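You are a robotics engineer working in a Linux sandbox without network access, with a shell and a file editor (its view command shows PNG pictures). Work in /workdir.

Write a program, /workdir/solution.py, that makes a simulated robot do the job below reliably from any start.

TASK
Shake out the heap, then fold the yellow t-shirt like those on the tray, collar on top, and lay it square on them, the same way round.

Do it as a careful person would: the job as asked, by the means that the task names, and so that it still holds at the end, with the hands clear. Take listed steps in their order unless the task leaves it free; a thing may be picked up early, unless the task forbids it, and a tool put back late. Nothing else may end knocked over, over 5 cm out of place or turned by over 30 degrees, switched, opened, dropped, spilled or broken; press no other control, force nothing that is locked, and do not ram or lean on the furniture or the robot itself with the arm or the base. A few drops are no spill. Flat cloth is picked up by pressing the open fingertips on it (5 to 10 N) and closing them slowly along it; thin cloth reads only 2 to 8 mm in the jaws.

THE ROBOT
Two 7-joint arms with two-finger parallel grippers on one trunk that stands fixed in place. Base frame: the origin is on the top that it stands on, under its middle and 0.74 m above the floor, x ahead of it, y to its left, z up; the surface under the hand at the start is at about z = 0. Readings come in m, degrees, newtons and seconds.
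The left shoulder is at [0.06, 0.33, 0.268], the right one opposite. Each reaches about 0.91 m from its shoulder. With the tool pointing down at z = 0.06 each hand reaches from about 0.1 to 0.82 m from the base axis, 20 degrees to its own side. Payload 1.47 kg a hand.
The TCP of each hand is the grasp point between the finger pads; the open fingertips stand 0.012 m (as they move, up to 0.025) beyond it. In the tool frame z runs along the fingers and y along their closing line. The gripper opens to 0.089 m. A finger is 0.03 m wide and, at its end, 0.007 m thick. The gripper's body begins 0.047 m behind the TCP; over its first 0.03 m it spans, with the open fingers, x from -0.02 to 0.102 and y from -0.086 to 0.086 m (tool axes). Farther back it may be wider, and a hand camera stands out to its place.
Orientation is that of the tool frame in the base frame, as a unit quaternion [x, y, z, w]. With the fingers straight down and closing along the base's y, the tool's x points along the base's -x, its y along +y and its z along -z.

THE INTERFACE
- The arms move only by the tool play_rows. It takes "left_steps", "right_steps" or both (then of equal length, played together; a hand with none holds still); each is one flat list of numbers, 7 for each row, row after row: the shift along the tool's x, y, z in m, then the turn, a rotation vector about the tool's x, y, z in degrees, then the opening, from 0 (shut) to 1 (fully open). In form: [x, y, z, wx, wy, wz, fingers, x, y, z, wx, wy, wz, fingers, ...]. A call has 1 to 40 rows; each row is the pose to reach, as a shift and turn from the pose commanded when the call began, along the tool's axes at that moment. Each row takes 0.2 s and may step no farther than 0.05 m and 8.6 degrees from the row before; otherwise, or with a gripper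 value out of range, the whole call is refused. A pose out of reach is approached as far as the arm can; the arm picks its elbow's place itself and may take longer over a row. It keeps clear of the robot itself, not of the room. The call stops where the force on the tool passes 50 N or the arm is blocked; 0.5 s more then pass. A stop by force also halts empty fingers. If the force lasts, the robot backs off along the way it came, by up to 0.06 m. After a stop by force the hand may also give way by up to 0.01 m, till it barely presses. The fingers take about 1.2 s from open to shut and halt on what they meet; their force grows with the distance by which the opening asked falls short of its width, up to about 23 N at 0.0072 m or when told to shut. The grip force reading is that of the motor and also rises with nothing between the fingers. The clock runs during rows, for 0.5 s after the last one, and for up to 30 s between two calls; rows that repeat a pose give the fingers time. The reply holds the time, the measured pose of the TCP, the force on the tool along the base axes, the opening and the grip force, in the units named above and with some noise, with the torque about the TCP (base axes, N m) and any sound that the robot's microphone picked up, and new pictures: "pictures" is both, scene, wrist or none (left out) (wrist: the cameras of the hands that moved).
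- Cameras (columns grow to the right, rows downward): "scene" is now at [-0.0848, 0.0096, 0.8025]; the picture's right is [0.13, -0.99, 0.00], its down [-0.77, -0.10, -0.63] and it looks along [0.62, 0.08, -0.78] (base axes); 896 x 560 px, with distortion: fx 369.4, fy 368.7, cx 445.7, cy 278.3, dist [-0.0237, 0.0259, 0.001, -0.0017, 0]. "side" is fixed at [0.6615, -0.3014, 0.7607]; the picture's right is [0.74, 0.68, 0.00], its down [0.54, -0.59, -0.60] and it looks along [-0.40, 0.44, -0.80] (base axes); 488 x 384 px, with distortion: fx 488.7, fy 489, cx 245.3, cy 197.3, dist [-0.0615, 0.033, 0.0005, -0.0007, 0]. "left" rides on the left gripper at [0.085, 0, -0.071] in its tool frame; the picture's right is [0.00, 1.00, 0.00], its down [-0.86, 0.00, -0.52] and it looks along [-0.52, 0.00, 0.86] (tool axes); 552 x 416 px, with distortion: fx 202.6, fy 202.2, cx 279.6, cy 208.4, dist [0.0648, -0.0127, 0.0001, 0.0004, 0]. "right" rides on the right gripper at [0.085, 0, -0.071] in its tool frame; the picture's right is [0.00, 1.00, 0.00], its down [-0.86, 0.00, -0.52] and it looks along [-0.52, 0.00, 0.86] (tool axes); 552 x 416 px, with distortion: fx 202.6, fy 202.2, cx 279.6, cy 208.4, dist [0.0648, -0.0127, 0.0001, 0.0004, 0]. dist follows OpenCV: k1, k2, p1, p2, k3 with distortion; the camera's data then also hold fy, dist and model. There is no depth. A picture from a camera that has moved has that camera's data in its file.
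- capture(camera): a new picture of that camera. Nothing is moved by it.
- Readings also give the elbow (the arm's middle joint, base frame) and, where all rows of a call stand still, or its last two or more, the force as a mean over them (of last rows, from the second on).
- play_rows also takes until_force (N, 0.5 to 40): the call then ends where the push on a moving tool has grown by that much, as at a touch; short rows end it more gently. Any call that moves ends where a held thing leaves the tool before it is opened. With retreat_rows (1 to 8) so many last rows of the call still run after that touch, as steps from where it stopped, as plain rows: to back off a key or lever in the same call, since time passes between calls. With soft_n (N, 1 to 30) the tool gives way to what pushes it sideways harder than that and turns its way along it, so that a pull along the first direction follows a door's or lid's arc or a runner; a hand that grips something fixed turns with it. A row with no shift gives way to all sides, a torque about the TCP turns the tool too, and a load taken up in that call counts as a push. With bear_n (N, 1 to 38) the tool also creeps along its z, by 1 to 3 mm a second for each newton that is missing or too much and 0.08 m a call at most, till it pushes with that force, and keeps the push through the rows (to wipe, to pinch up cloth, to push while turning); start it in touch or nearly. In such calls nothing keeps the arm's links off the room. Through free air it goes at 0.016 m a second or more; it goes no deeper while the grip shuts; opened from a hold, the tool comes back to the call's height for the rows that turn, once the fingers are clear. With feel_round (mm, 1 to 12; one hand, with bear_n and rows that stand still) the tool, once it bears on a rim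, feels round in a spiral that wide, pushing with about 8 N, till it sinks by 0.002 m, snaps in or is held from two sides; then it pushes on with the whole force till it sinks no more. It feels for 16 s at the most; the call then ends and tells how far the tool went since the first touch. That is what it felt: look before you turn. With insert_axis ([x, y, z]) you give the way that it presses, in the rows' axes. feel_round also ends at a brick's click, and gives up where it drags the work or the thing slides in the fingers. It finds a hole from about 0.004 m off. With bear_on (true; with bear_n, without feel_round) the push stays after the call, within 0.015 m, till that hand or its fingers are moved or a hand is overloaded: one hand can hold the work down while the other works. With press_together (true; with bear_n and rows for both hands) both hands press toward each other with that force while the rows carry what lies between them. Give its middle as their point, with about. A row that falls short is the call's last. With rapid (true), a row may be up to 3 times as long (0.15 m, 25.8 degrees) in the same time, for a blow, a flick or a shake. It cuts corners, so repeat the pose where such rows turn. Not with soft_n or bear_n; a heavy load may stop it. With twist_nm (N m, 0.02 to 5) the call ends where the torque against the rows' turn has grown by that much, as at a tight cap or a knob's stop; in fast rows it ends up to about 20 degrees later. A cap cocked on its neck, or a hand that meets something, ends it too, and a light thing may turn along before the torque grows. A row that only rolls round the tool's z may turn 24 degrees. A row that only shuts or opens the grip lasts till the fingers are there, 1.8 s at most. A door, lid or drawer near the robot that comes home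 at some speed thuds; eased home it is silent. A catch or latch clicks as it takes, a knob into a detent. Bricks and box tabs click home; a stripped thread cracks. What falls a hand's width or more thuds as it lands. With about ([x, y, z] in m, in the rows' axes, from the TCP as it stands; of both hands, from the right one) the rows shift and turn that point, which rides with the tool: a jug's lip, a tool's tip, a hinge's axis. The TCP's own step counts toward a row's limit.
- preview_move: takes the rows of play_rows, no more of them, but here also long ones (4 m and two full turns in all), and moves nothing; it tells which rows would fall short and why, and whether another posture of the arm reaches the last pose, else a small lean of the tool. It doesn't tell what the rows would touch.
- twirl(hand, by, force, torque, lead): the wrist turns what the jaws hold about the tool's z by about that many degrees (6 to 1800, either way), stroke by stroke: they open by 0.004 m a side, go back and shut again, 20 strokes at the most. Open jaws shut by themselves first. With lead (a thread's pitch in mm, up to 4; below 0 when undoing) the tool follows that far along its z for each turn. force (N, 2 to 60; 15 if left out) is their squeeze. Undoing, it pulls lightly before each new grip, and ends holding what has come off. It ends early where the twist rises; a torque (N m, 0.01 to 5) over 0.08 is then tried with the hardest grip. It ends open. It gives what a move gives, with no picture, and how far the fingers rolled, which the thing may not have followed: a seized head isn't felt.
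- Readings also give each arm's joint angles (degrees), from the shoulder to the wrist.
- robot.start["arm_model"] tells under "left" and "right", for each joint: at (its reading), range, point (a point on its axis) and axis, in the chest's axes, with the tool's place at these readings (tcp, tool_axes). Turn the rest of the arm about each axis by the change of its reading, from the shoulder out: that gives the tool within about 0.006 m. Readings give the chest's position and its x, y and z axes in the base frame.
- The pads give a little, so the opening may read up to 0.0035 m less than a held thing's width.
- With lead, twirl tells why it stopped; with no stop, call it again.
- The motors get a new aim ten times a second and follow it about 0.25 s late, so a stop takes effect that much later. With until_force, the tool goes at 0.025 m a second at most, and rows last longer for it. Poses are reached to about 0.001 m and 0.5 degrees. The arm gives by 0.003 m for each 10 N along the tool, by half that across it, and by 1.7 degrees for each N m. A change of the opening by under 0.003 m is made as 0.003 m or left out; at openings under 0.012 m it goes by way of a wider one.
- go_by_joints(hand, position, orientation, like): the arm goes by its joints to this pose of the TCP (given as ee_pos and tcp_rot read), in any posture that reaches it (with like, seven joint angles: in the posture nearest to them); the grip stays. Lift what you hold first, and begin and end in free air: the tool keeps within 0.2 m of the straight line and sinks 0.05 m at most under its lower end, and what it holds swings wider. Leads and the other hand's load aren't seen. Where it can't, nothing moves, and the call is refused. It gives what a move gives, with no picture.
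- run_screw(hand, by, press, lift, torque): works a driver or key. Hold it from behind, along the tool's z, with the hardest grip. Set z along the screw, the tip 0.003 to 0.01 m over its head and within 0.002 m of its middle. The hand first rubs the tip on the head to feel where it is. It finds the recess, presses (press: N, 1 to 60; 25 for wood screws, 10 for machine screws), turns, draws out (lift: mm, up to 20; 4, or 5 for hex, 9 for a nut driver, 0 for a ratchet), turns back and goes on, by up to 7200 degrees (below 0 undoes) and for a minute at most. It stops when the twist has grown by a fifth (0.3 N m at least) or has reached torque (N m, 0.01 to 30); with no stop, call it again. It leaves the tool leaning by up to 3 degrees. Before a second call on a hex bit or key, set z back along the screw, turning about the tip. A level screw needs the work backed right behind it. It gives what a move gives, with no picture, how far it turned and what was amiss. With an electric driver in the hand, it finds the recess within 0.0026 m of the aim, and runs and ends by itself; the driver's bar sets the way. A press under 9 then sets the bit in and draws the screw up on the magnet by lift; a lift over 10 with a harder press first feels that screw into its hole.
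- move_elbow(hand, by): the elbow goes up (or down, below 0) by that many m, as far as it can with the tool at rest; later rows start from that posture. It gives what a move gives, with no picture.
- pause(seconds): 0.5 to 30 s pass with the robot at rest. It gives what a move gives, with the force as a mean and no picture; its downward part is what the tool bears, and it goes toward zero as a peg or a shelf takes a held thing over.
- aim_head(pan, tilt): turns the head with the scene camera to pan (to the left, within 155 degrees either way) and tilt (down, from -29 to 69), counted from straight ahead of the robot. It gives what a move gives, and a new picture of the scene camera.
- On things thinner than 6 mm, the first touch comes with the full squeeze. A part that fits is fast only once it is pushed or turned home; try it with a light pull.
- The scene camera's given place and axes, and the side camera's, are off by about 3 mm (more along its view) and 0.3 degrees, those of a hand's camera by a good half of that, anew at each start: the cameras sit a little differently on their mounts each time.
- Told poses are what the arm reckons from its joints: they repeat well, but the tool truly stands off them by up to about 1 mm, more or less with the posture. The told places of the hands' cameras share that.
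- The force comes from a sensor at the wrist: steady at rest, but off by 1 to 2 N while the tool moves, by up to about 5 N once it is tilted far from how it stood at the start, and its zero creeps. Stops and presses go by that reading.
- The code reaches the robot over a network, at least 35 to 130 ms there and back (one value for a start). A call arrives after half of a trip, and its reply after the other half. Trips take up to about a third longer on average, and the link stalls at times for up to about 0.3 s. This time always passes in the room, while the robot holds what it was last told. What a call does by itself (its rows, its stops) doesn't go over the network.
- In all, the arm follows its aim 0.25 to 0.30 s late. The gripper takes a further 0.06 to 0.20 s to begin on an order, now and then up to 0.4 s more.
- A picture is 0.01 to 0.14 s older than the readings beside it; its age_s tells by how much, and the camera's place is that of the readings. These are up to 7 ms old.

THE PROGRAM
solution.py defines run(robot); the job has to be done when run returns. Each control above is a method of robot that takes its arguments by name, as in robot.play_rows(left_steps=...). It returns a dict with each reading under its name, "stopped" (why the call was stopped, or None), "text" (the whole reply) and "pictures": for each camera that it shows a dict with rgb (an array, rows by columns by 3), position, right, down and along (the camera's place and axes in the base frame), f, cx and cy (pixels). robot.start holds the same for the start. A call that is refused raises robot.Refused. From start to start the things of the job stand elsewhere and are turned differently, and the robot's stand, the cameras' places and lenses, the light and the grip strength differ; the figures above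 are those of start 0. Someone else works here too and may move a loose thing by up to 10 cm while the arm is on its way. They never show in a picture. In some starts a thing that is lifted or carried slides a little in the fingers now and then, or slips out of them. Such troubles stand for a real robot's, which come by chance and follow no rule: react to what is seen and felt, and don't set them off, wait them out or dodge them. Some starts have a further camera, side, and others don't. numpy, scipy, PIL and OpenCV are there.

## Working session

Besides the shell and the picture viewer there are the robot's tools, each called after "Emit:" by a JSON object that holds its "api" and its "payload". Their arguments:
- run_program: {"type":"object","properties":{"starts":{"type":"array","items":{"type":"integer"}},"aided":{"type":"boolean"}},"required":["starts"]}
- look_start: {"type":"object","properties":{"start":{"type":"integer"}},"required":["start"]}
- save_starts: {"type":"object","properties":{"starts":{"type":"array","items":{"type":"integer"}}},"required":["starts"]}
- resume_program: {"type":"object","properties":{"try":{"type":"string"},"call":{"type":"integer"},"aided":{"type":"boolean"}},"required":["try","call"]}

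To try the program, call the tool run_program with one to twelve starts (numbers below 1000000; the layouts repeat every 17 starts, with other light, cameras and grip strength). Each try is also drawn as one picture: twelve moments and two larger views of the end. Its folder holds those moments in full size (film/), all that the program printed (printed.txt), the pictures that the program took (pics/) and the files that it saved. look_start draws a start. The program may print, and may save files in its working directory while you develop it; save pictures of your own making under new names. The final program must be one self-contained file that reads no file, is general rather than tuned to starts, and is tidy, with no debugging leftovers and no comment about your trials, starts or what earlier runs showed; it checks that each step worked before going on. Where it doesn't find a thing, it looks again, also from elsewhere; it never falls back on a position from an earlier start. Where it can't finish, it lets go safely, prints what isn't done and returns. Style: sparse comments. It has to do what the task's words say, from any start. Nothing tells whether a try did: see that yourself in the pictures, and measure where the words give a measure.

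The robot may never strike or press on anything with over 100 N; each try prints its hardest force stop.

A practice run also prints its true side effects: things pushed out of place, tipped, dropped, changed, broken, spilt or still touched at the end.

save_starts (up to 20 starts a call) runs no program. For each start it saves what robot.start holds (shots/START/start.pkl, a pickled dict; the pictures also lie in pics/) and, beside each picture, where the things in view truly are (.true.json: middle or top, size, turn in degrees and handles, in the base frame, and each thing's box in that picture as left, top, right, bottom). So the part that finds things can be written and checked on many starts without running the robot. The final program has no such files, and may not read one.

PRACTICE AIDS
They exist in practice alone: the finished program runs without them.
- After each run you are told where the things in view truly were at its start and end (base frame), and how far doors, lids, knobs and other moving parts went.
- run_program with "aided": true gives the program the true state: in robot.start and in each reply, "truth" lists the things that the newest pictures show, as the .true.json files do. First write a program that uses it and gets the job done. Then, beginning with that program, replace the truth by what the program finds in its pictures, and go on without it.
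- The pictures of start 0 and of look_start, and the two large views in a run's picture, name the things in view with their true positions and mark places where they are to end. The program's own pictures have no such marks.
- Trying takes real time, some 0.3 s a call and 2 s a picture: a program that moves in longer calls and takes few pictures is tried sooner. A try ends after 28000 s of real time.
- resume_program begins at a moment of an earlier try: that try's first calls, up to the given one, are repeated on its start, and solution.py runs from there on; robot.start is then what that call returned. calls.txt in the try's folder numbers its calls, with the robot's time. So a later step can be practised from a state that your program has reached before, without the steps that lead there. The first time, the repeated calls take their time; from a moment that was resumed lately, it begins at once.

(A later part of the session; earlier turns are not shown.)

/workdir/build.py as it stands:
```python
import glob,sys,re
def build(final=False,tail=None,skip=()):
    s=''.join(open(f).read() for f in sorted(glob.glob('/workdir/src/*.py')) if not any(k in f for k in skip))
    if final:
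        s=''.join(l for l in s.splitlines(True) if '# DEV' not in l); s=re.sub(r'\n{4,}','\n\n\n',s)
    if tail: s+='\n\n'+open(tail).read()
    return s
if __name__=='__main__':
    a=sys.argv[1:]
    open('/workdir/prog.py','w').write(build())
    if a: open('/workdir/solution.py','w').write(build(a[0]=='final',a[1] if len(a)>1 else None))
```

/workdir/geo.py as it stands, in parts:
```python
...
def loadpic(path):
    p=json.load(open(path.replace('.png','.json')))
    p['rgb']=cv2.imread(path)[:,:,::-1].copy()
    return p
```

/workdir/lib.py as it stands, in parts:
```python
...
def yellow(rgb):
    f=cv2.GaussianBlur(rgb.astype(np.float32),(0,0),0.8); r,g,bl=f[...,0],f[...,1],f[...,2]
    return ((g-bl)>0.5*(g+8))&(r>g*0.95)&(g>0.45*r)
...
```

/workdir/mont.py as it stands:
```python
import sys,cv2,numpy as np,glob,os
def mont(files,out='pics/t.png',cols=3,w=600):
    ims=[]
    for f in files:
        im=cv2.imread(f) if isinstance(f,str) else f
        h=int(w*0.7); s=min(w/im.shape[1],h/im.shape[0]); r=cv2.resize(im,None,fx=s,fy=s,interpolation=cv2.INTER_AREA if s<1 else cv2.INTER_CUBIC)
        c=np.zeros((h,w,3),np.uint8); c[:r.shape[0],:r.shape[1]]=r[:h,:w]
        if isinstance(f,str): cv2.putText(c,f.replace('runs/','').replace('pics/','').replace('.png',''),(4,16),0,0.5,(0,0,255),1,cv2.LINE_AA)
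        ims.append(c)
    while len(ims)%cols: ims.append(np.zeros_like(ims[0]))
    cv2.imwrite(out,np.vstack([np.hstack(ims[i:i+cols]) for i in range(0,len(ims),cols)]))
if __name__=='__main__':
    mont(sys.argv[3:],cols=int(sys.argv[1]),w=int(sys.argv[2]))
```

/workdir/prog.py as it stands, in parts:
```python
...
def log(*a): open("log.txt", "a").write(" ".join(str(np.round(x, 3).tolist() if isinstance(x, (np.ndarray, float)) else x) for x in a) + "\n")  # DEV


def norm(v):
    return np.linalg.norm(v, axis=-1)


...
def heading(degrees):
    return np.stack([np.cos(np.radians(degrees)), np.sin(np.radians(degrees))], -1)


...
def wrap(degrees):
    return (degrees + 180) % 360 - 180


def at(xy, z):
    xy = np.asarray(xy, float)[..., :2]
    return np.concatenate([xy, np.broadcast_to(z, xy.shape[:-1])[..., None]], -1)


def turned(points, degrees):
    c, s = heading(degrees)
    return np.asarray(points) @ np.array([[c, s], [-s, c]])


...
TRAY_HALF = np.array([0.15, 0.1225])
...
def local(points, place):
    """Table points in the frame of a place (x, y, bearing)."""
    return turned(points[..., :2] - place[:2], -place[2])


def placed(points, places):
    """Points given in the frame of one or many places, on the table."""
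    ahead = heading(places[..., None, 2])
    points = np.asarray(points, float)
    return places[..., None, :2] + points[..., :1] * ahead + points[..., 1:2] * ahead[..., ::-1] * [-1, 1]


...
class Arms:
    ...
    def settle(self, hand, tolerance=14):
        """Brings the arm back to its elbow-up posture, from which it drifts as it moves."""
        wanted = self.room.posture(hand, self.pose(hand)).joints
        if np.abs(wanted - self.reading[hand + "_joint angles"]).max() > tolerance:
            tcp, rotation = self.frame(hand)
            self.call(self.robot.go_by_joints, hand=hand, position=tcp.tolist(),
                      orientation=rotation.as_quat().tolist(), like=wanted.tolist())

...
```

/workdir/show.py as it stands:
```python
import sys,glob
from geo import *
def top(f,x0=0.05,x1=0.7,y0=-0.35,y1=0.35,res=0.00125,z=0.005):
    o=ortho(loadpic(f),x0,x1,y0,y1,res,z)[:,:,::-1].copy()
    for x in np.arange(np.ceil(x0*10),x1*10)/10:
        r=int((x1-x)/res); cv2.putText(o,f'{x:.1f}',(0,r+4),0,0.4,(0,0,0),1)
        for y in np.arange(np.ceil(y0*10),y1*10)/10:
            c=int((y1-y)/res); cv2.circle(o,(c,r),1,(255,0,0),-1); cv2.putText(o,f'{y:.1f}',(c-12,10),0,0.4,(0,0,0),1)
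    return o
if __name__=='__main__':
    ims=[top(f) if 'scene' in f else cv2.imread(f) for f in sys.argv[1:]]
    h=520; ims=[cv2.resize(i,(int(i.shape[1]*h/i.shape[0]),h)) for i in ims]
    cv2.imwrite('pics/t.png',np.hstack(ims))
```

```bash
cd /workdir && cut -c1-200 runs/020_start103/log.txt; ls runs/020_start103/pics/*.png | tr '\n' ' '; python3 - <<'E'
import glob
from mont import mont
from show import top
f=sorted(glob.glob('runs/020_start103/pics/*side.png')); s=sorted(glob.glob('runs/020_start103/pics/*scene.png'))
mont(f[-4:]+[s[-2],top(s[-1],0.15,0.6,-0.55,0.0,0.001,0.06)],cols=3,w=500)
E
```

```text
    l 201.2 [0.251, 0.28, 0.326] [-15, 0, 0] F [-0.2, -0.2, 0.1] w 0.088 [14, -55, 0, 138, 0, 97, -1] 
    r 202.5 [0.299, -0.359, 0.326] [-7, 0, 0] F [-0.9, 0.7, 0.3] w 0.089 [-7, -46, 0, 134, 0, 92, 0] 
  travel 0.0
    l 204.6 [0.267, 0.366, 0.28] [10, 0, 0] F [-0.1, -0.4, 0.1] w 0.088 [2, -56, -7, 146, -6, 89, 8] 
    r 204.6 [0.267, -0.367, 0.28] [-10, 0, 0] F [-0.7, 0.6, 0.0] w 0.089 [-8, -55, -1, 146, -1, 89, 1] 
4.306 ('right', 'left') [0.36, -0.27, 165.0] right 1 0.478
  travel 0.1
    r 212.8 [0.29, -0.54, 0.111] [92, -18, -1] F [-0.8, 0.2, 0.4] w 0.022 [24, -19, -57, 142, -27, 67, -106] 
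    r 214.7 [0.29, -0.54, 0.111] [92, -18, -1] F [-1.5, 0.4, 0.4] w 0.022 [-33, -10, -2, 143, -12, 62, -119] 
    r 216.1 [0.289, -0.54, 0.007] [92, -18, -1] F [-1.2, 0.4, 0.3] w 0.022 [-33, 5, -3, 148, -16, 43, -115] 
    r 217.5 [0.289, -0.541, 0.008] [92, -18, -1] F [-2.2, -0.7, 2.4] w 0.005 [-33, 5, -3, 148, -16, 43, -115] 
    r 221.9 [0.504, -0.31, 0.007] [75, -17, 4] F [-0.5, -4.2, 2.4] w 0.005 [-10, 27, 11, 115, 0, 56, -74] 
    r 223.6 [0.504, -0.31, 0.007] [75, -17, 4] F [-1.3, 0.5, 0.4] w 0.022 [-10, 27, 11, 115, 0, 55, -75] 
    r 225.0 [0.502, -0.306, 0.109] [74, -18, 5] F [-1.3, 0.3, 0.1] w 0.022 [-11, 17, 12, 111, 2, 70, -74] 
  travel 1.0
    r 229.6 [0.267, -0.367, 0.28] [-10, 0, 0] F [-0.7, 1.0, 0.0] w 0.022 [-26, -56, 10, 146, 8, 90, -11] 
    r 230.7 [0.266, -0.367, 0.28] [-10, 0, 0] F [-0.8, 0.6, -0.3] w 0.022 [-10, -55, 0, 146, 0, 89, 0] 
  travel 0.4
    l 236.8 [0.497, 0.133, 0.092] [0, -12, 0] F [-0.7, -0.1, 0.2] w 0.04 [14, 19, 9, 111, 2, 62, 22] 
    r 236.8 [0.326, 0.133, 0.093] [0, 12, 0] F [-0.3, 1.3, 0.2] w 0.04 [26, 21, 40, 116, -34, 47, 88] 
    r 238.3 [0.326, 0.133, 0.093] [0, 12, 0] F [-0.6, 0.5, 0.0] w 0.04 [63, 16, 1, 118, -17, 42, 76] 
    l 239.3 [0.497, 0.131, 0.012] [0, -12, 0] F [-0.5, -0.7, 0.9] w 0.04 [15, 27, 8, 113, 1, 51, 22] 
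    r 239.3 [0.325, 0.131, 0.013] [0, 12, 0] F [-0.6, 0.9, 0.6] w 0.04 [64, 25, 0, 120, -21, 31, 80] 
    l 242.7 [0.498, 0.13, 0.008] [0, -12, 0] F [0.4, -1.1, 6.9] w 0.007 [15, 28, 8, 113, 1, 50, 21] 
    r 242.7 [0.328, 0.132, 0.011] [0, 12, 0] F [-0.7, -0.3, 6.6] w 0.007 [64, 26, -1, 119, -21, 31, 81] 
    l 249.4 [0.521, -0.224, 0.314] [75, 6, -23] F [-0.2, -0.5, -0.1] w 0.005 [38, 34, 14, 61, 3, 65, 123] 
    r 249.4 [0.477, -0.391, 0.316] [75, 0, 0] F [-0.7, 1.0, -0.6] w 0.006 [46, -17, -46, 110, -13, 82, -72] 
    l 253.2 [0.287, -0.16, 0.065] [75, -3, -12] F [0.4, -0.5, 1.9] w 0.005 [46, 19, 17, 122, 5, 31, 133] 
    r 253.2 [0.241, -0.327, 0.066] [75, -23, 7] F [0.4, -0.2, 3.3] w 0.006 [41, -31, -49, 162, -18, 65, -63] 
    l 254.7 [0.286, -0.161, 0.064] [75, -3, -11] F [-0.4, -0.2, 0.2] w 0.031 [47, 19, 17, 121, 5, 32, 134] 
    r 254.7 [0.24, -0.327, 0.065] [75, -23, 7] F [-2.2, 0.4, 2.0] w 0.031 [41, -31, -49, 162, -18, 65, -63] 
    l 256.5 [0.287, -0.16, 0.134] [75, -3, -11] F [-0.4, -0.3, 0.0] w 0.031 [46, 12, 18, 118, 6, 42, 134] 
    r 256.5 [0.241, -0.327, 0.135] [75, -23, 7] F [-1.3, 0.1, 0.1] w 0.031 [38, -41, -41, 156, -15, 81, -60] 
  travel 0.8
    l 262.7 [0.267, 0.366, 0.278] [10, 0, 0] F [-0.3, -0.3, -0.1] w 0.031 [21, -59, -18, 146, -15, 92, 21] 
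    r 262.7 [0.268, -0.366, 0.28] [-10, 0, 0] F [-1.0, 0.6, -0.3] w 0.031 [5, -55, -9, 146, -7, 90, 10] 
    l 264.1 [0.268, 0.366, 0.278] [10, 0, 0] F [-0.5, -0.3, 0.0] w 0.031 [-11, -55, 0, 146, 1, 89, 0] 
    r 265.2 [0.268, -0.365, 0.281] [-10, 0, 0] F [-0.9, 0.7, -0.3] w 0.031 [-9, -54, 0, 146, 0, 89, 1] 
[{'name': 'yellow t-shirt', 'centre': [0.353, -0.281, 0.06], 'corners': [[0.219, -0.348, 0.065], [0.431, -0.421, 0.055], [0.485, -0.178, 0.042], [0.287, -0.142, 0.054]], 'top_z': 0.088, 'own_corners':
runs/020_start103/pics/110_side.png runs/020_start103/pics/118_right.png runs/020_start103/pics/126_scene.png runs/020_start103/pics/131_side.png runs/020_start103/pics/132_scene.png runs/020_start103/pics/133_side.png runs/020_start103/pics/135_side.png runs/020_start103/pics/142_scene.png runs/020_start103/pics/143_side.png 
```

View /workdir/pics/t.png

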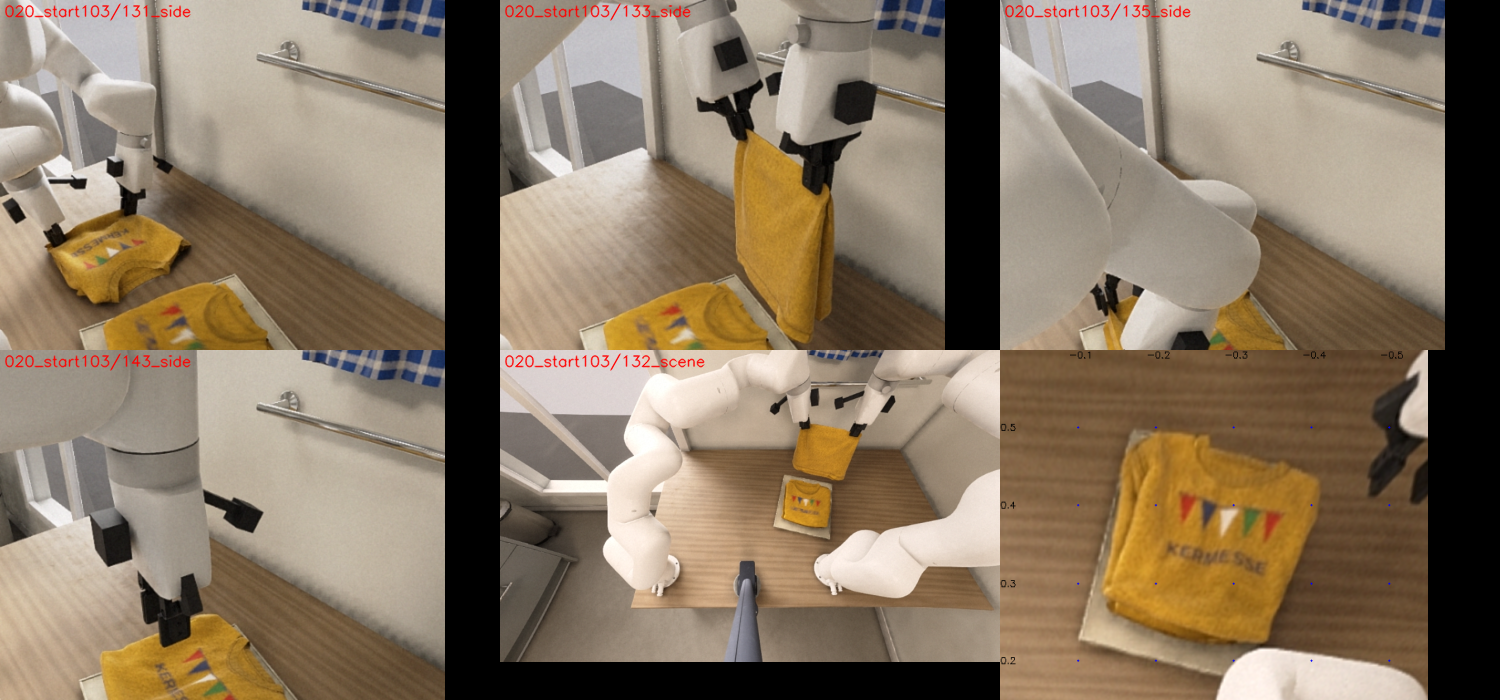

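```bash
cd /workdir && cat > t2.py <<'E'
import pickle,json,numpy as np,cv2
from geo import *
rows=[]
for s in range(77):
    d=pickle.load(open(f'shots/{s}/start.pkl','rb'))
    for cam in ('scene','left','right'):
        p=d['pictures'][cam]; T=json.load(open(f'shots/{s}/pics/000_{cam}.true.json'))['things']
        t=[t for t in T if t['name']=='yellow t-shirt' and 'box' in t]
        if not t: continue
        l,u,r,b=np.clip(t[0]['box'],0,None); f=cv2.GaussianBlur(p['rgb'].astype(np.float32),(0,0),0.8)[max(u-8,0):b+15,max(l-15,0):r+15]
        if f.size<3000: continue
        k=((f[...,2]+4)/(f[...,1]+4)); rg=(f[...,0]+4)/(f[...,1]+4)
        ok=f[...,1]>40
        y=ok&(k<0.45); w=ok&(k>0.5)&(rg>1.15)&(k<0.9)
        if y.sum()<300 or w.sum()<300: continue
        rows.append((s,cam,*np.percentile(k[y],[50,90]),*np.percentile(k[w],[10,50]),np.median(rg[y]),np.median(f[...,1][y])))
A=np.array([r[2:] for r in rows]); print(len(A)); print(np.percentile(A,[0,5,50,95,100],axis=0).round(2))
for j in np.argsort(A[:,3])[:5]: print(rows[j][:2],A[j].round(2))
for j in np.argsort(-A[:,0])[:5]: print(rows[j][:2],A[j].round(2))
for j in np.argsort(-A[:,5])[:3]: print(rows[j][:2],A[j].round(2))
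for j in np.argsort(A[:,5])[:3]: print(rows[j][:2],A[j].round(2))
E
python3 t2.py
```

```text
Traceback (most recent call last):
  File "/workdir/t2.py", line 5, in <module>
    d=pickle.load(open(f'shots/{s}/start.pkl','rb'))
                  ~~~~^^^^^^^^^^^^^^^^^^^^^^^^^^^^^
FileNotFoundError: [Errno 2] No such file or directory: 'shots/35/start.pkl'
```

```bash
cd /workdir && ls shots | sort -n | tr '\n' ' '; sed -i 's/for s in range(77):/import os\nfor s in sorted(map(int,os.listdir("shots"))):/' t2.py; python3 t2.py
```

```text
0 1 2 3 4 5 6 7 8 9 10 11 12 13 14 15 16 17 18 19 20 21 22 23 24 25 26 27 28 29 30 31 32 33 34 36 37 38 39 40 41 42 43 44 45 46 47 48 49 50 51 52 53 54 55 56 57 58 59 60 61 62 63 64 65 66 67 68 70 71 72 73 74 75 76 120 137 230
[[  0.31   0.39   0.52   0.66   1.24  67.01]
 [  0.33   0.4    0.59   0.7    1.3   88.9 ]
 [  0.35   0.42   0.65   0.75   1.36 111.32]
 [  0.37   0.43   0.7    0.79   1.44 136.83]
 [  0.41   0.44   0.72   0.81   1.64 179.87]]
(72, 'scene') [ 0.32  0.4   0.64  0.66  1.46 98.49]
(2, 'right') [  0.4    0.43   0.52   0.67   1.24 127.76]
(18, 'scene') [ 0.33  0.4   0.65  0.67  1.64 93.74]
(72, 'left') [  0.32   0.39   0.64   0.68   1.45 127.29]
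(1, 'scene') [ 0.33  0.41  0.65  0.68  1.44 95.62]
(120, 'scene') [ 0.41  0.44  0.59  0.76  1.3  93.01]
(2, 'right') [  0.4    0.43   0.52   0.67   1.24 127.76]
(62, 'right') [  0.39   0.44   0.59   0.81   1.34 150.26]
(62, 'scene') [  0.39   0.43   0.65   0.8    1.33 130.5 ]
(12, 'right') [  0.39   0.43   0.55   0.78   1.26 113.49]
(56, 'left') [  0.37   0.43   0.65   0.78   1.31 179.87]
(45, 'left') [  0.37   0.43   0.65   0.77   1.3  178.37]
(11, 'right') [  0.37   0.43   0.58   0.78   1.32 150.65]
(3, 'scene') [ 0.34  0.4   0.7   0.73  1.42 67.01]
(3, 'left') [ 0.32  0.39  0.69  0.73  1.37 74.88]
(59, 'right') [ 0.35  0.42  0.63  0.76  1.39 75.36]
```

```bash
cd /workdir && cat > src/b_see.py <<'E'


# ---------------------------------------------------------------- pictures

def project(picture, points):
    """Pixel columns and rows of base-frame points; far outside for those not in view."""
    rays = points - picture["position"]
    depth = rays @ picture["along"]
    x, y = (rays @ picture[axis] / np.maximum(depth, 1e-3) for axis in ("right", "down"))
    k1, k2, p1, p2, k3 = picture.get("dist", [0] * 5)
    r2 = x * x + y * y
    radial = np.polyval([k3, k2, k1, 1], np.minimum(r2, 3.5))
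    pixels = np.stack([(x * radial + 2 * p1 * x * y + p2 * (r2 + 2 * x * x)) * picture["f"] + picture["cx"],
                       (y * radial + p1 * (r2 + 2 * y * y) + 2 * p2 * x * y) * picture.get("fy", picture["f"])
                       + picture["cy"]], -1)
    return np.where(((depth > 0.01) & (r2 < 3.5))[..., None], pixels, -1e4).astype(np.float32)


def sample(image, pixels):
    """Values of an image at an array of pixels, not a number outside it."""
    return cv2.remap(image, pixels.astype(np.float32), None, cv2.INTER_LINEAR, borderValue=[np.nan] * 3)


def colours(picture):
    """Logarithms of red over green, of blue over green, and of the brightness."""
    red, green, blue = cv2.split(np.log(cv2.GaussianBlur(picture["rgb"].astype(np.float32), (0, 0), 0.7) + 4))
    return cv2.merge([red - green, blue - green, green])


def find_wall(picture):
    """Bearing and distance of the table's back edge, where the wood meets the wall, and how clear it is."""
    tints = colours(picture)
    warmth = cv2.GaussianBlur(tints[..., 0] - tints[..., 1], (0, 0), 1.0)
    depths, sideways = np.arange(0.25, 1.1, 0.004), np.arange(-1.1, 1.1, 0.01)

    def edge(facing):
        points = depths[:, None, None] * heading(facing) + sideways[:, None] * heading(facing - 90)
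        s = sample(warmth, project(picture, at(points, 0)))
        step = np.minimum(s[:-6] - s[6:], 2 * np.minimum(s[2:-4] - s[4:-2], 0.15))
        clarity = np.nan_to_num(np.clip(step, -0.1, 0.3)).sum(1) * 0.01
        return clarity.max(), facing, depths[3 + clarity.argmax()]

    rough = max(map(edge, np.arange(-21, 68, 1.5)))[1]
    return max(map(edge, rough + np.arange(-1.5, 1.6, 0.25)))


class View:
    """A picture redrawn as if seen from straight above, for things at a given height."""

    def __init__(self, picture, centre, half, height, cell=0.002):
        self.picture, self.height, self.cell = picture, height, cell
        self.origin = np.asarray(centre[:2], float) - half
        count = int(2 * half / cell)
        self.points = self.origin + cell * np.stack(np.meshgrid(np.arange(count), np.arange(count)), -1)
        tints = colours(picture)
        redness, blueness = tints[..., 0], tints[..., 1]
        wood = blueness[(redness > 0.14) & (blueness > -0.6) & (blueness < -0.1)]
        limit = (np.median(wood) if wood.size > 500 else -0.29) - 0.33
        self.tints = sample(tints, project(picture, at(self.points, height)))
        redness, blueness, brightness = cv2.split(self.tints)
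        self.yellow = (blueness < limit) & (redness > -0.05) & (redness < 0.85) & (brightness > 3)

    def pixels(self, points):
        return (points - self.origin) / self.cell

    def values(self, image, points):
        return sample(image.astype(np.float32), self.pixels(points).reshape(-1, points.shape[-2], 2)).reshape(
            points.shape[:-1] + image.shape[2:])

    def covered(self, corners):
        """What a convex body with these corners hides."""
        eye = np.asarray(self.picture["position"])
        shadow = eye + (corners - eye) * (eye[2] - self.height) / (eye[2] - corners[:, 2:])
        mask = np.zeros(self.yellow.shape, np.uint8)
        return cv2.fillConvexPoly(mask, cv2.convexHull(self.pixels(shadow[:, :2]).round().astype(np.int32)), 1) > 0

    def blobs(self, ignore=False, least=0.004):
        """Masks of the yellow things, largest first."""
        mask = ndimage.binary_opening(self.yellow & ~np.asarray(ignore), np.ones((3, 3)))
        labels, count = ndimage.label(ndimage.binary_fill_holes(ndimage.binary_closing(mask, iterations=2)))
        areas = np.bincount(labels.ravel(), minlength=count + 1)[1:] * self.cell ** 2
        return [labels == k + 1 for k in np.argsort(-areas) if areas[k] > least]
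E
python3 build.py && python3 - <<'E'
from prog import *
from geo import loadpic
import glob
print(glob.glob('runs/012_start103/pics/*scene.png'))
import subprocess; print(subprocess.getoutput('grep truth runs/012_start103/log.txt'))
f=sorted(glob.glob('runs/012_start103/pics/*scene.png'))
from show import top
from mont import mont
mont([top(x,0.05,0.75,-0.35,0.35) for x in f[-3:]]+[top(x,0.05,0.75,-0.35,0.35) for x in sorted(glob.glob('runs/014_start103/pics/*scene.png'))[-1:]],cols=2,w=700)
E
```

```text
['runs/012_start103/pics/071_scene.png']
   truth [[0.659, 0.165, 0.533], [0.658, -0.179, 0.532], [0.66, -0.223, 0.21], [0.646, 0.151, 0.155]] neck [0.623, -0.016, 0.082] open 0.15 top 0.543
   truth [[0.111, 0.133, 0.017], [0.136, -0.175, 0.007], [0.425, -0.234, 0.001], [0.485, 0.205, 0.015]] neck [0.574, -0.016, 0.002] open 0.92 top 0.029
   truth [[0.111, 0.133, 0.017], [0.136, -0.175, 0.007], [0.425, -0.234, 0.001], [0.485, 0.205, 0.015]] neck [0.574, -0.016, 0.002] open 0.92 top 0.029
```

View /workdir/pics/t.png

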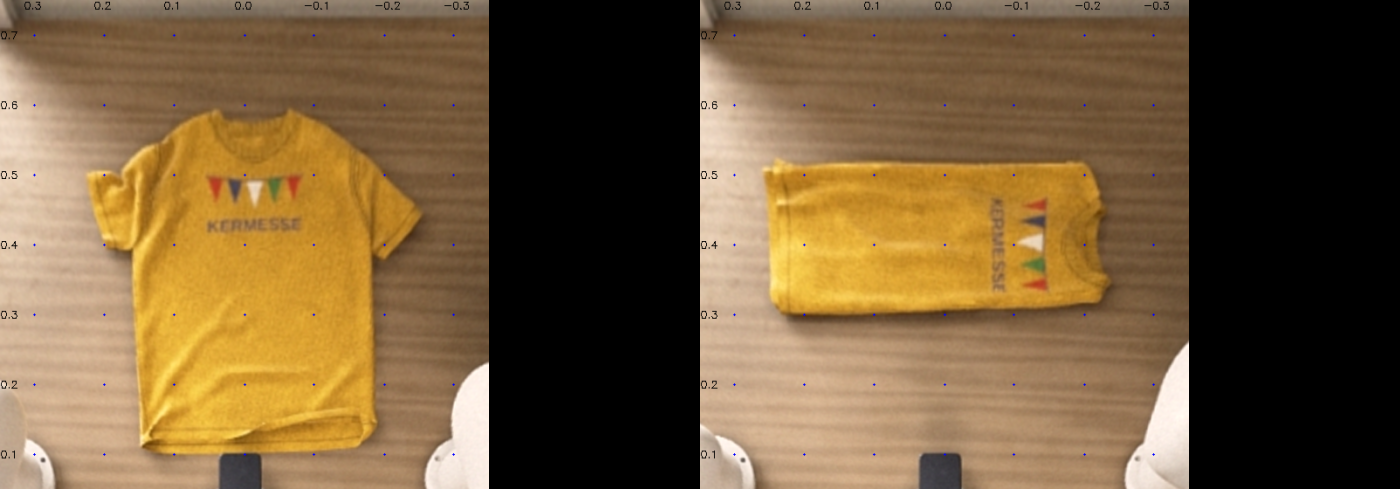

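```bash
cd /workdir && cat >> src/b_see.py <<'E'


FLAGS = np.array([[0.002, 0.056], [-0.001, 0.028], [-0.003, 0], [-0.001, -0.028], [0.002, -0.056]])
FLAG_TINTS = np.array([[0.6, 0.6, -0.6], [-0.3, 1.0, -0.6], [-0.22, 0.95, 0.2], [-0.45, 0.45, -0.25], [0.6, 0.6, -0.6]])


def find_bunting(view, mask):
    """The place of the print's row of flags, pointing to the collar, and the share of them that is seen."""
    tints = np.nan_to_num(view.tints - np.nanmedian(view.tints[mask], axis=0))
    tints[..., 2] -= cv2.medianBlur(np.clip(tints[..., 2] * 60 + 128, 0, 255).astype(np.uint8), 21) / 60 - 128 / 60
    inside = ndimage.binary_erosion(mask, iterations=2)
    likeness = []
    for tint in FLAG_TINTS:
        amount = tints @ tint / (tint @ tint)
        stray = norm(tints - amount[..., None] * tint) / norm(tint)
        likeness.append(cv2.GaussianBlur((np.clip(amount - 1.5 * stray, 0, 0.6) * inside).astype(np.float32), (0, 0), 1.5))

    def score(places):
        flags = placed(FLAGS, places)
        return sum(np.sqrt(np.nan_to_num(view.values(image, flags[:, k:k + 1]))[:, 0] / 0.45)
                   for k, image in enumerate(likeness)) / len(FLAGS)

    seeds = [(view.points[point], k) for k, image in enumerate(likeness[:4]) for point in strongest(image)]
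    places = np.array([np.r_[point - turned(FLAGS[k], angle), angle] for point, k in seeds for angle in range(0, 360, 5)])
    best = places[score(places).argmax()]
    places = best + np.array(list(itertools.product(*[np.linspace(-0.005, 0.005, 11)] * 2, range(-5, 6))))
    scores = score(places)
    return places[scores > scores.max() - 0.01].mean(0), scores.max()


def strongest(image, count=3):
    peaks = np.argwhere(image == ndimage.maximum_filter(image, 7))
    return [tuple(peak) for peak in peaks[np.argsort(-image[tuple(peaks.T)])[:count]]]
E
python3 build.py && cat > t3.py <<'E'
from prog import *
from geo import loadpic
import pickle,json,os
np.set_printoptions(precision=3,suppress=True,linewidth=150)
def rep(v,m,tag):
    p,s=find_bunting(v,m); t=v.tints-np.nanmedian(v.tints[m],axis=0)
    return p,s,v.values(t,placed(FLAGS,p))
for f,c in (('runs/012_start103/pics/071_scene.png',(0.35,0)),('runs/016_start103/pics/107_scene.png',(0.4,0)),('runs/005_start1/pics/030_scene.png',(0.5,0.2))):
    v=View(loadpic(f),c,0.35,0.005); print(*rep(v,v.blobs()[0],f))
R=[];S=[]
for s in sorted(map(int,os.listdir('shots'))):
    d=pickle.load(open(f'shots/{s}/start.pkl','rb'))
    for cam in ('scene','right'):
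        T=[t for t in json.load(open(f'shots/{s}/pics/000_{cam}.true.json'))['things'] if 'folded' in t['name'] and t['centre'][2]>0.03]
        if not T: continue
        c=np.r_[T[0]['centre'][:2],T[0]['yaw']+90]; v=View(d['pictures'][cam],c,0.2,0.048); b=v.blobs()
        if not b or b[0].sum()*4e-6<0.048: continue
        p,sc,t=rep(v,b[0],s); R.append(np.r_[s,cam=='scene',sc,local(p,c),wrap(p[2]-c[2])]); S.append(t)
R=np.array(R); print(len(R)); print(np.percentile(R[:,2:],[0,10,50,90,100],axis=0)); print(np.median(S,0)); print(R[np.argsort(R[:,2])[:5]])
E
python3 t3.py
```

```text
[ 0.487 -0.014  1.743] 1.1394489 [[ 0.689  0.557 -0.812]
 [-0.184  1.209 -0.72 ]
 [-0.213  0.991  0.317]
 [-0.49   0.392 -0.293]
 [ 0.684  0.488 -0.855]]
[  0.405  -0.004 269.762] 1.0676796 [[ 0.511  0.351 -0.595]
 [-0.137  1.019 -0.458]
 [-0.239  0.982  0.416]
 [-0.52   0.434 -0.036]
 [ 0.43   0.589 -0.328]]
[  0.674   0.307 294.191] 0.3122623 [[-0.191  0.8    0.182]
 [ 0.015  0.066 -0.191]
 [-0.102  0.408  0.239]
 [-0.08   0.084  0.254]
 [ 0.083  0.196 -0.631]]
19
[[ 1.086 -0.003 -0.005 -0.019]
 [ 1.091 -0.002  0.002  0.306]
 [ 1.11   0.002  0.01   0.75 ]
 [ 1.12   0.009  0.014  1.447]
 [ 1.123  0.01   0.015  1.566]]
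[[ 0.562  0.566 -0.571]
 [-0.214  1.309 -0.546]
 [-0.238  1.056  0.447]
 [-0.469  0.44  -0.14 ]
 [ 0.514  0.566 -0.619]]
[[68.     1.     1.086  0.003  0.008  0.971]
 [51.     1.     1.088 -0.001  0.015  1.222]
 [32.     1.     1.092  0.008  0.003  1.343]
 [64.     1.     1.096  0.001  0.011  1.457]
 [14.     1.     1.099  0.001  0.014  1.444]]
```

```bash
cd /workdir && cat >> src/b_see.py <<'E'


def find_tray(picture, guess, reach=0.03):
    """The place of the tray's rim near a guess, and how clearly it stands out from the wood."""
    view = View(picture, guess, 0.25, 0.011, 0.001)
    paleness = cv2.GaussianBlur(np.clip(view.tints[..., 2], 3.3, None) - 2 * view.tints[..., 0], (0, 0), 0.8)
    paleness[view.yellow] = np.nan
    run, ones = np.linspace(-0.92, 0.92, 24), np.ones(24)
    edges = np.array([np.c_[ones, run], np.c_[-ones, run], np.c_[run, ones], np.c_[run, -ones]]).reshape(-1, 2)
    inner, outer = (edges * (TRAY_HALF + margin) for margin in (-0.0025, 0.0025))
    best = np.asarray(guess, float)
    for shift, turn in ((reach, 260 * reach), (0.004, 1.5)):
        places = best + np.array(list(itertools.product(*[np.linspace(-shift, shift, 17)] * 2, np.linspace(-turn, turn, 13))))
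        steps = view.values(paleness, placed(inner, places)) - view.values(paleness, placed(outer, places))
        scores = np.nan_to_num(np.tanh(steps / 0.45)).reshape(len(places), 4, -1).mean(-1)
        best, sides = places[scores.sum(1).argmax()], scores[scores.sum(1).argmax()]
    return best, sides
E
python3 build.py && cat > t3.py <<'E'
from prog import *
from geo import loadpic
import pickle,json,os,time
np.set_printoptions(precision=3,suppress=True,linewidth=150)
T0=np.array([0.142,-0.545,2.]); P0=np.array([0.137,-0.548,3.])
for r in (1,18,35,52):
    p=loadpic(f'runs/019_start{r}/pics/002_right.png'); v=View(p,P0+[0.05,0,0],0.3,0.046); m=v.blobs()[0]; b,s=find_bunting(v,m)
    q=local(v.points[m],P0); t0=time.time()
    t,sd=find_tray(p,b); print(r,'bunt',local(b,P0),b[2].round(1),s,'box',np.percentile(q,[0.5,99.5],axis=0).T.ravel(),'tray',t-T0,sd,round(time.time()-t0,2))
    p=loadpic(f'runs/019_start{r}/pics/003_right.png'); t,sd=find_tray(p,T0+[0.004,-0.005,1],0.012); print('    low',t-T0,sd)
R=[]
for s in sorted(map(int,os.listdir('shots'))):
    d=pickle.load(open(f'shots/{s}/start.pkl','rb'))
    for cam in ('scene','right'):
        T=[t for t in json.load(open(f'shots/{s}/pics/000_{cam}.true.json'))['things'] if 'tray' in t['name']]
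        if not T: continue
        c=np.r_[T[0]['centre'][:2],T[0]['yaw']+90]; t,sd=find_tray(d['pictures'][cam],c+[0.01,-0.015,3])
        if cam=='right': print(s,cam,t-c,sd)
E
python3 t3.py
```

```text
1 bunt [0.005 0.008] 5.0 1.1221666 box [-0.106  0.114 -0.099  0.099] tray [-0.     0.003  0.15 ] [0.933 0.292 0.356 0.955] 0.1
    low [ 0.001 -0.002 -0.81 ] [ 0.883 -0.013  0.1    0.   ]
18 bunt [0.008 0.008] 4.8 1.1337769 box [-0.104  0.119 -0.101  0.1  ] tray [0.004 0.002 0.178] [0.967 0.566 0.46  0.98 ] 0.08
    low [ 0.001 -0.002  0.23 ] [-0.003  0.907  0.131  0.   ]
35 bunt [0.003 0.004] 4.4 1.1311252 box [-0.11   0.114 -0.105  0.096] tray [-0.002 -0.002  0.039] [0.969 0.517 0.415 0.978] 0.08
    low [-0.003  0.001 -0.29 ] [0.933 0.    0.124 0.   ]
52 bunt [0.006 0.008] 4.6 1.1313267 box [-0.106  0.116 -0.101  0.1  ] tray [ 0.001  0.002 -0.287] [0.954 0.43  0.366 0.962] 0.09
    low [ 0.002 -0.002  0.21 ] [0.    0.932 0.079 0.   ]
3 right [-0.003  0.001 -1.15 ] [0.943 0.761 0.894 0.072]
6 right [-0.003  0.003 -0.1  ] [0.9   0.778 0.823 0.13 ]
13 right [-0.002  0.006 -0.1  ] [0.986 0.    0.615 0.106]
19 right [-0.001  0.005 -0.35 ] [0.982 0.    0.761 0.105]
23 right [-0.    0.   -0.35] [0.96  0.331 0.774 0.037]
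27 right [-0.001  0.003  0.4  ] [0.991 0.    0.402 0.142]
32 right [-0.003 -0.001 -0.35 ] [0.989 0.    0.708 0.139]
40 right [-0.001  0.002  0.1  ] [0.991 0.    0.482 0.138]
44 right [-0.002 -0.001  0.4  ] [0.976 0.    0.662 0.082]
49 right [-0.004 -0.001 -0.4  ] [0.976 0.    0.616 0.113]
52 right [ 0.003  0.002 -0.6  ] [0.977 0.    0.222 0.212]
74 right [-0.001  0.001 -0.65 ] [0.98  0.    0.547 0.108]
120 right [0.001 0.001 0.15 ] [0.989 0.    0.401 0.191]
```

```bash
cd /workdir && grep truth runs/013_start103/log.txt runs/014_start103/log.txt | cut -c1-220; cat runs/014_start103/solution.py | cut -c1-250; ls runs/014_start103/pics/*.png | tr '\n' ' '; python3 mont.py 3 500 $(ls runs/014_start103/pics/*side.png | tail -6)
```

```text
runs/013_start103/log.txt:   truth [[0.111, 0.133, 0.017], [0.136, -0.175, 0.007], [0.425, -0.234, 0.001], [0.485, 0.205, 0.015]] neck [0.574, -0.016, 0.002] open 0.92 top 0.029
runs/013_start103/log.txt:   truth [[0.111, 0.133, 0.017], [0.136, -0.175, 0.007], [0.425, -0.234, 0.001], [0.485, 0.205, 0.015]] neck [0.574, -0.016, 0.002] open 0.92 top 0.029
runs/013_start103/log.txt:   truth [[0.111, 0.133, 0.017], [0.136, -0.175, 0.007], [0.425, -0.234, 0.001], [0.485, 0.205, 0.015]] neck [0.574, -0.016, 0.002] open 0.92 top 0.029
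runs/014_start103/log.txt:   truth [[0.449, 0.237, 0.351], [0.397, 0.225, 0.109], [0.405, -0.125, 0.01], [0.45, -0.129, 0.26]] neck [0.424, -0.231, 0.273] open 0.13 top 0.39
runs/014_start103/log.txt:   truth [[0.5, 0.237, 0.002], [0.362, 0.23, 0.002], [0.395, -0.117, 0.001], [0.398, -0.126, 0.017]] neck [0.396, -0.227, 0.002] open 0.54 top 0.026
runs/014_start103/log.txt:   truth [[0.5, 0.237, 0.002], [0.362, 0.23, 0.002], [0.395, -0.117, 0.001], [0.398, -0.126, 0.017]] neck [0.396, -0.227, 0.002] open 0.54 top 0.026
import sys; sys.path.insert(0,'/workdir')
from lib import *
RIN['right']=tool(-90)
def run(robot):
    b=Bot(robot)
    c=[0.342,0.09]; d=0.415
    w=pair(c,d,0.13,90)
    for h in H: w[h]['g']=0.4
    b.go(w,pair(c,d,0.031,90))
    b.go({**{h:{} for h in H},'n':3},{**{h:dict(g=0) for h in H},'n':2,'ramp':True},bear_n=7)
    b.go(pair([0.38,0.04],d,0.2,80),pair([0.4,0],d,0.42,45),pair([0.4,0],d,0.42,0))
    b.go(pair([0.4,0],d+0.1,0.42,0),until_force=2)
    d=gap(b)-0.004; log('d',d)
    b.go(pair([0.42,0],d,0.40,0),hold=3,pictures='scene'); b.shirt(); robot.capture(camera='side')
    b.go(pair([0.41,0],d,0.35,0),pair([0.34,0],d,0.285,0),pair([0.26,0],d,0.22,0),step=0.03,pictures='scene'); robot.capture(camera='side')
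    b.go(pair([0.33,0],d,0.2,0),pair([0.41,0],d,0.13,0,10),pair([0.46,0],d,0.06,0,25),pair([0.475,0],d,0.035,0,30),step=0.03); robot.capture(camera='side')
    letgo(b,g=0.3)
    P=look(b,'o1',np.array([0.4,0])); t=b.shirt()
    robot.capture(camera='side')
runs/014_start103/pics/075_side.png runs/014_start103/pics/081_scene.png runs/014_start103/pics/082_side.png runs/014_start103/pics/083_scene.png runs/014_start103/pics/084_side.png runs/014_start103/pics/086_side.png runs/014_start103/pics/090_scene.png runs/014_start103/pics/091_side.png 
```

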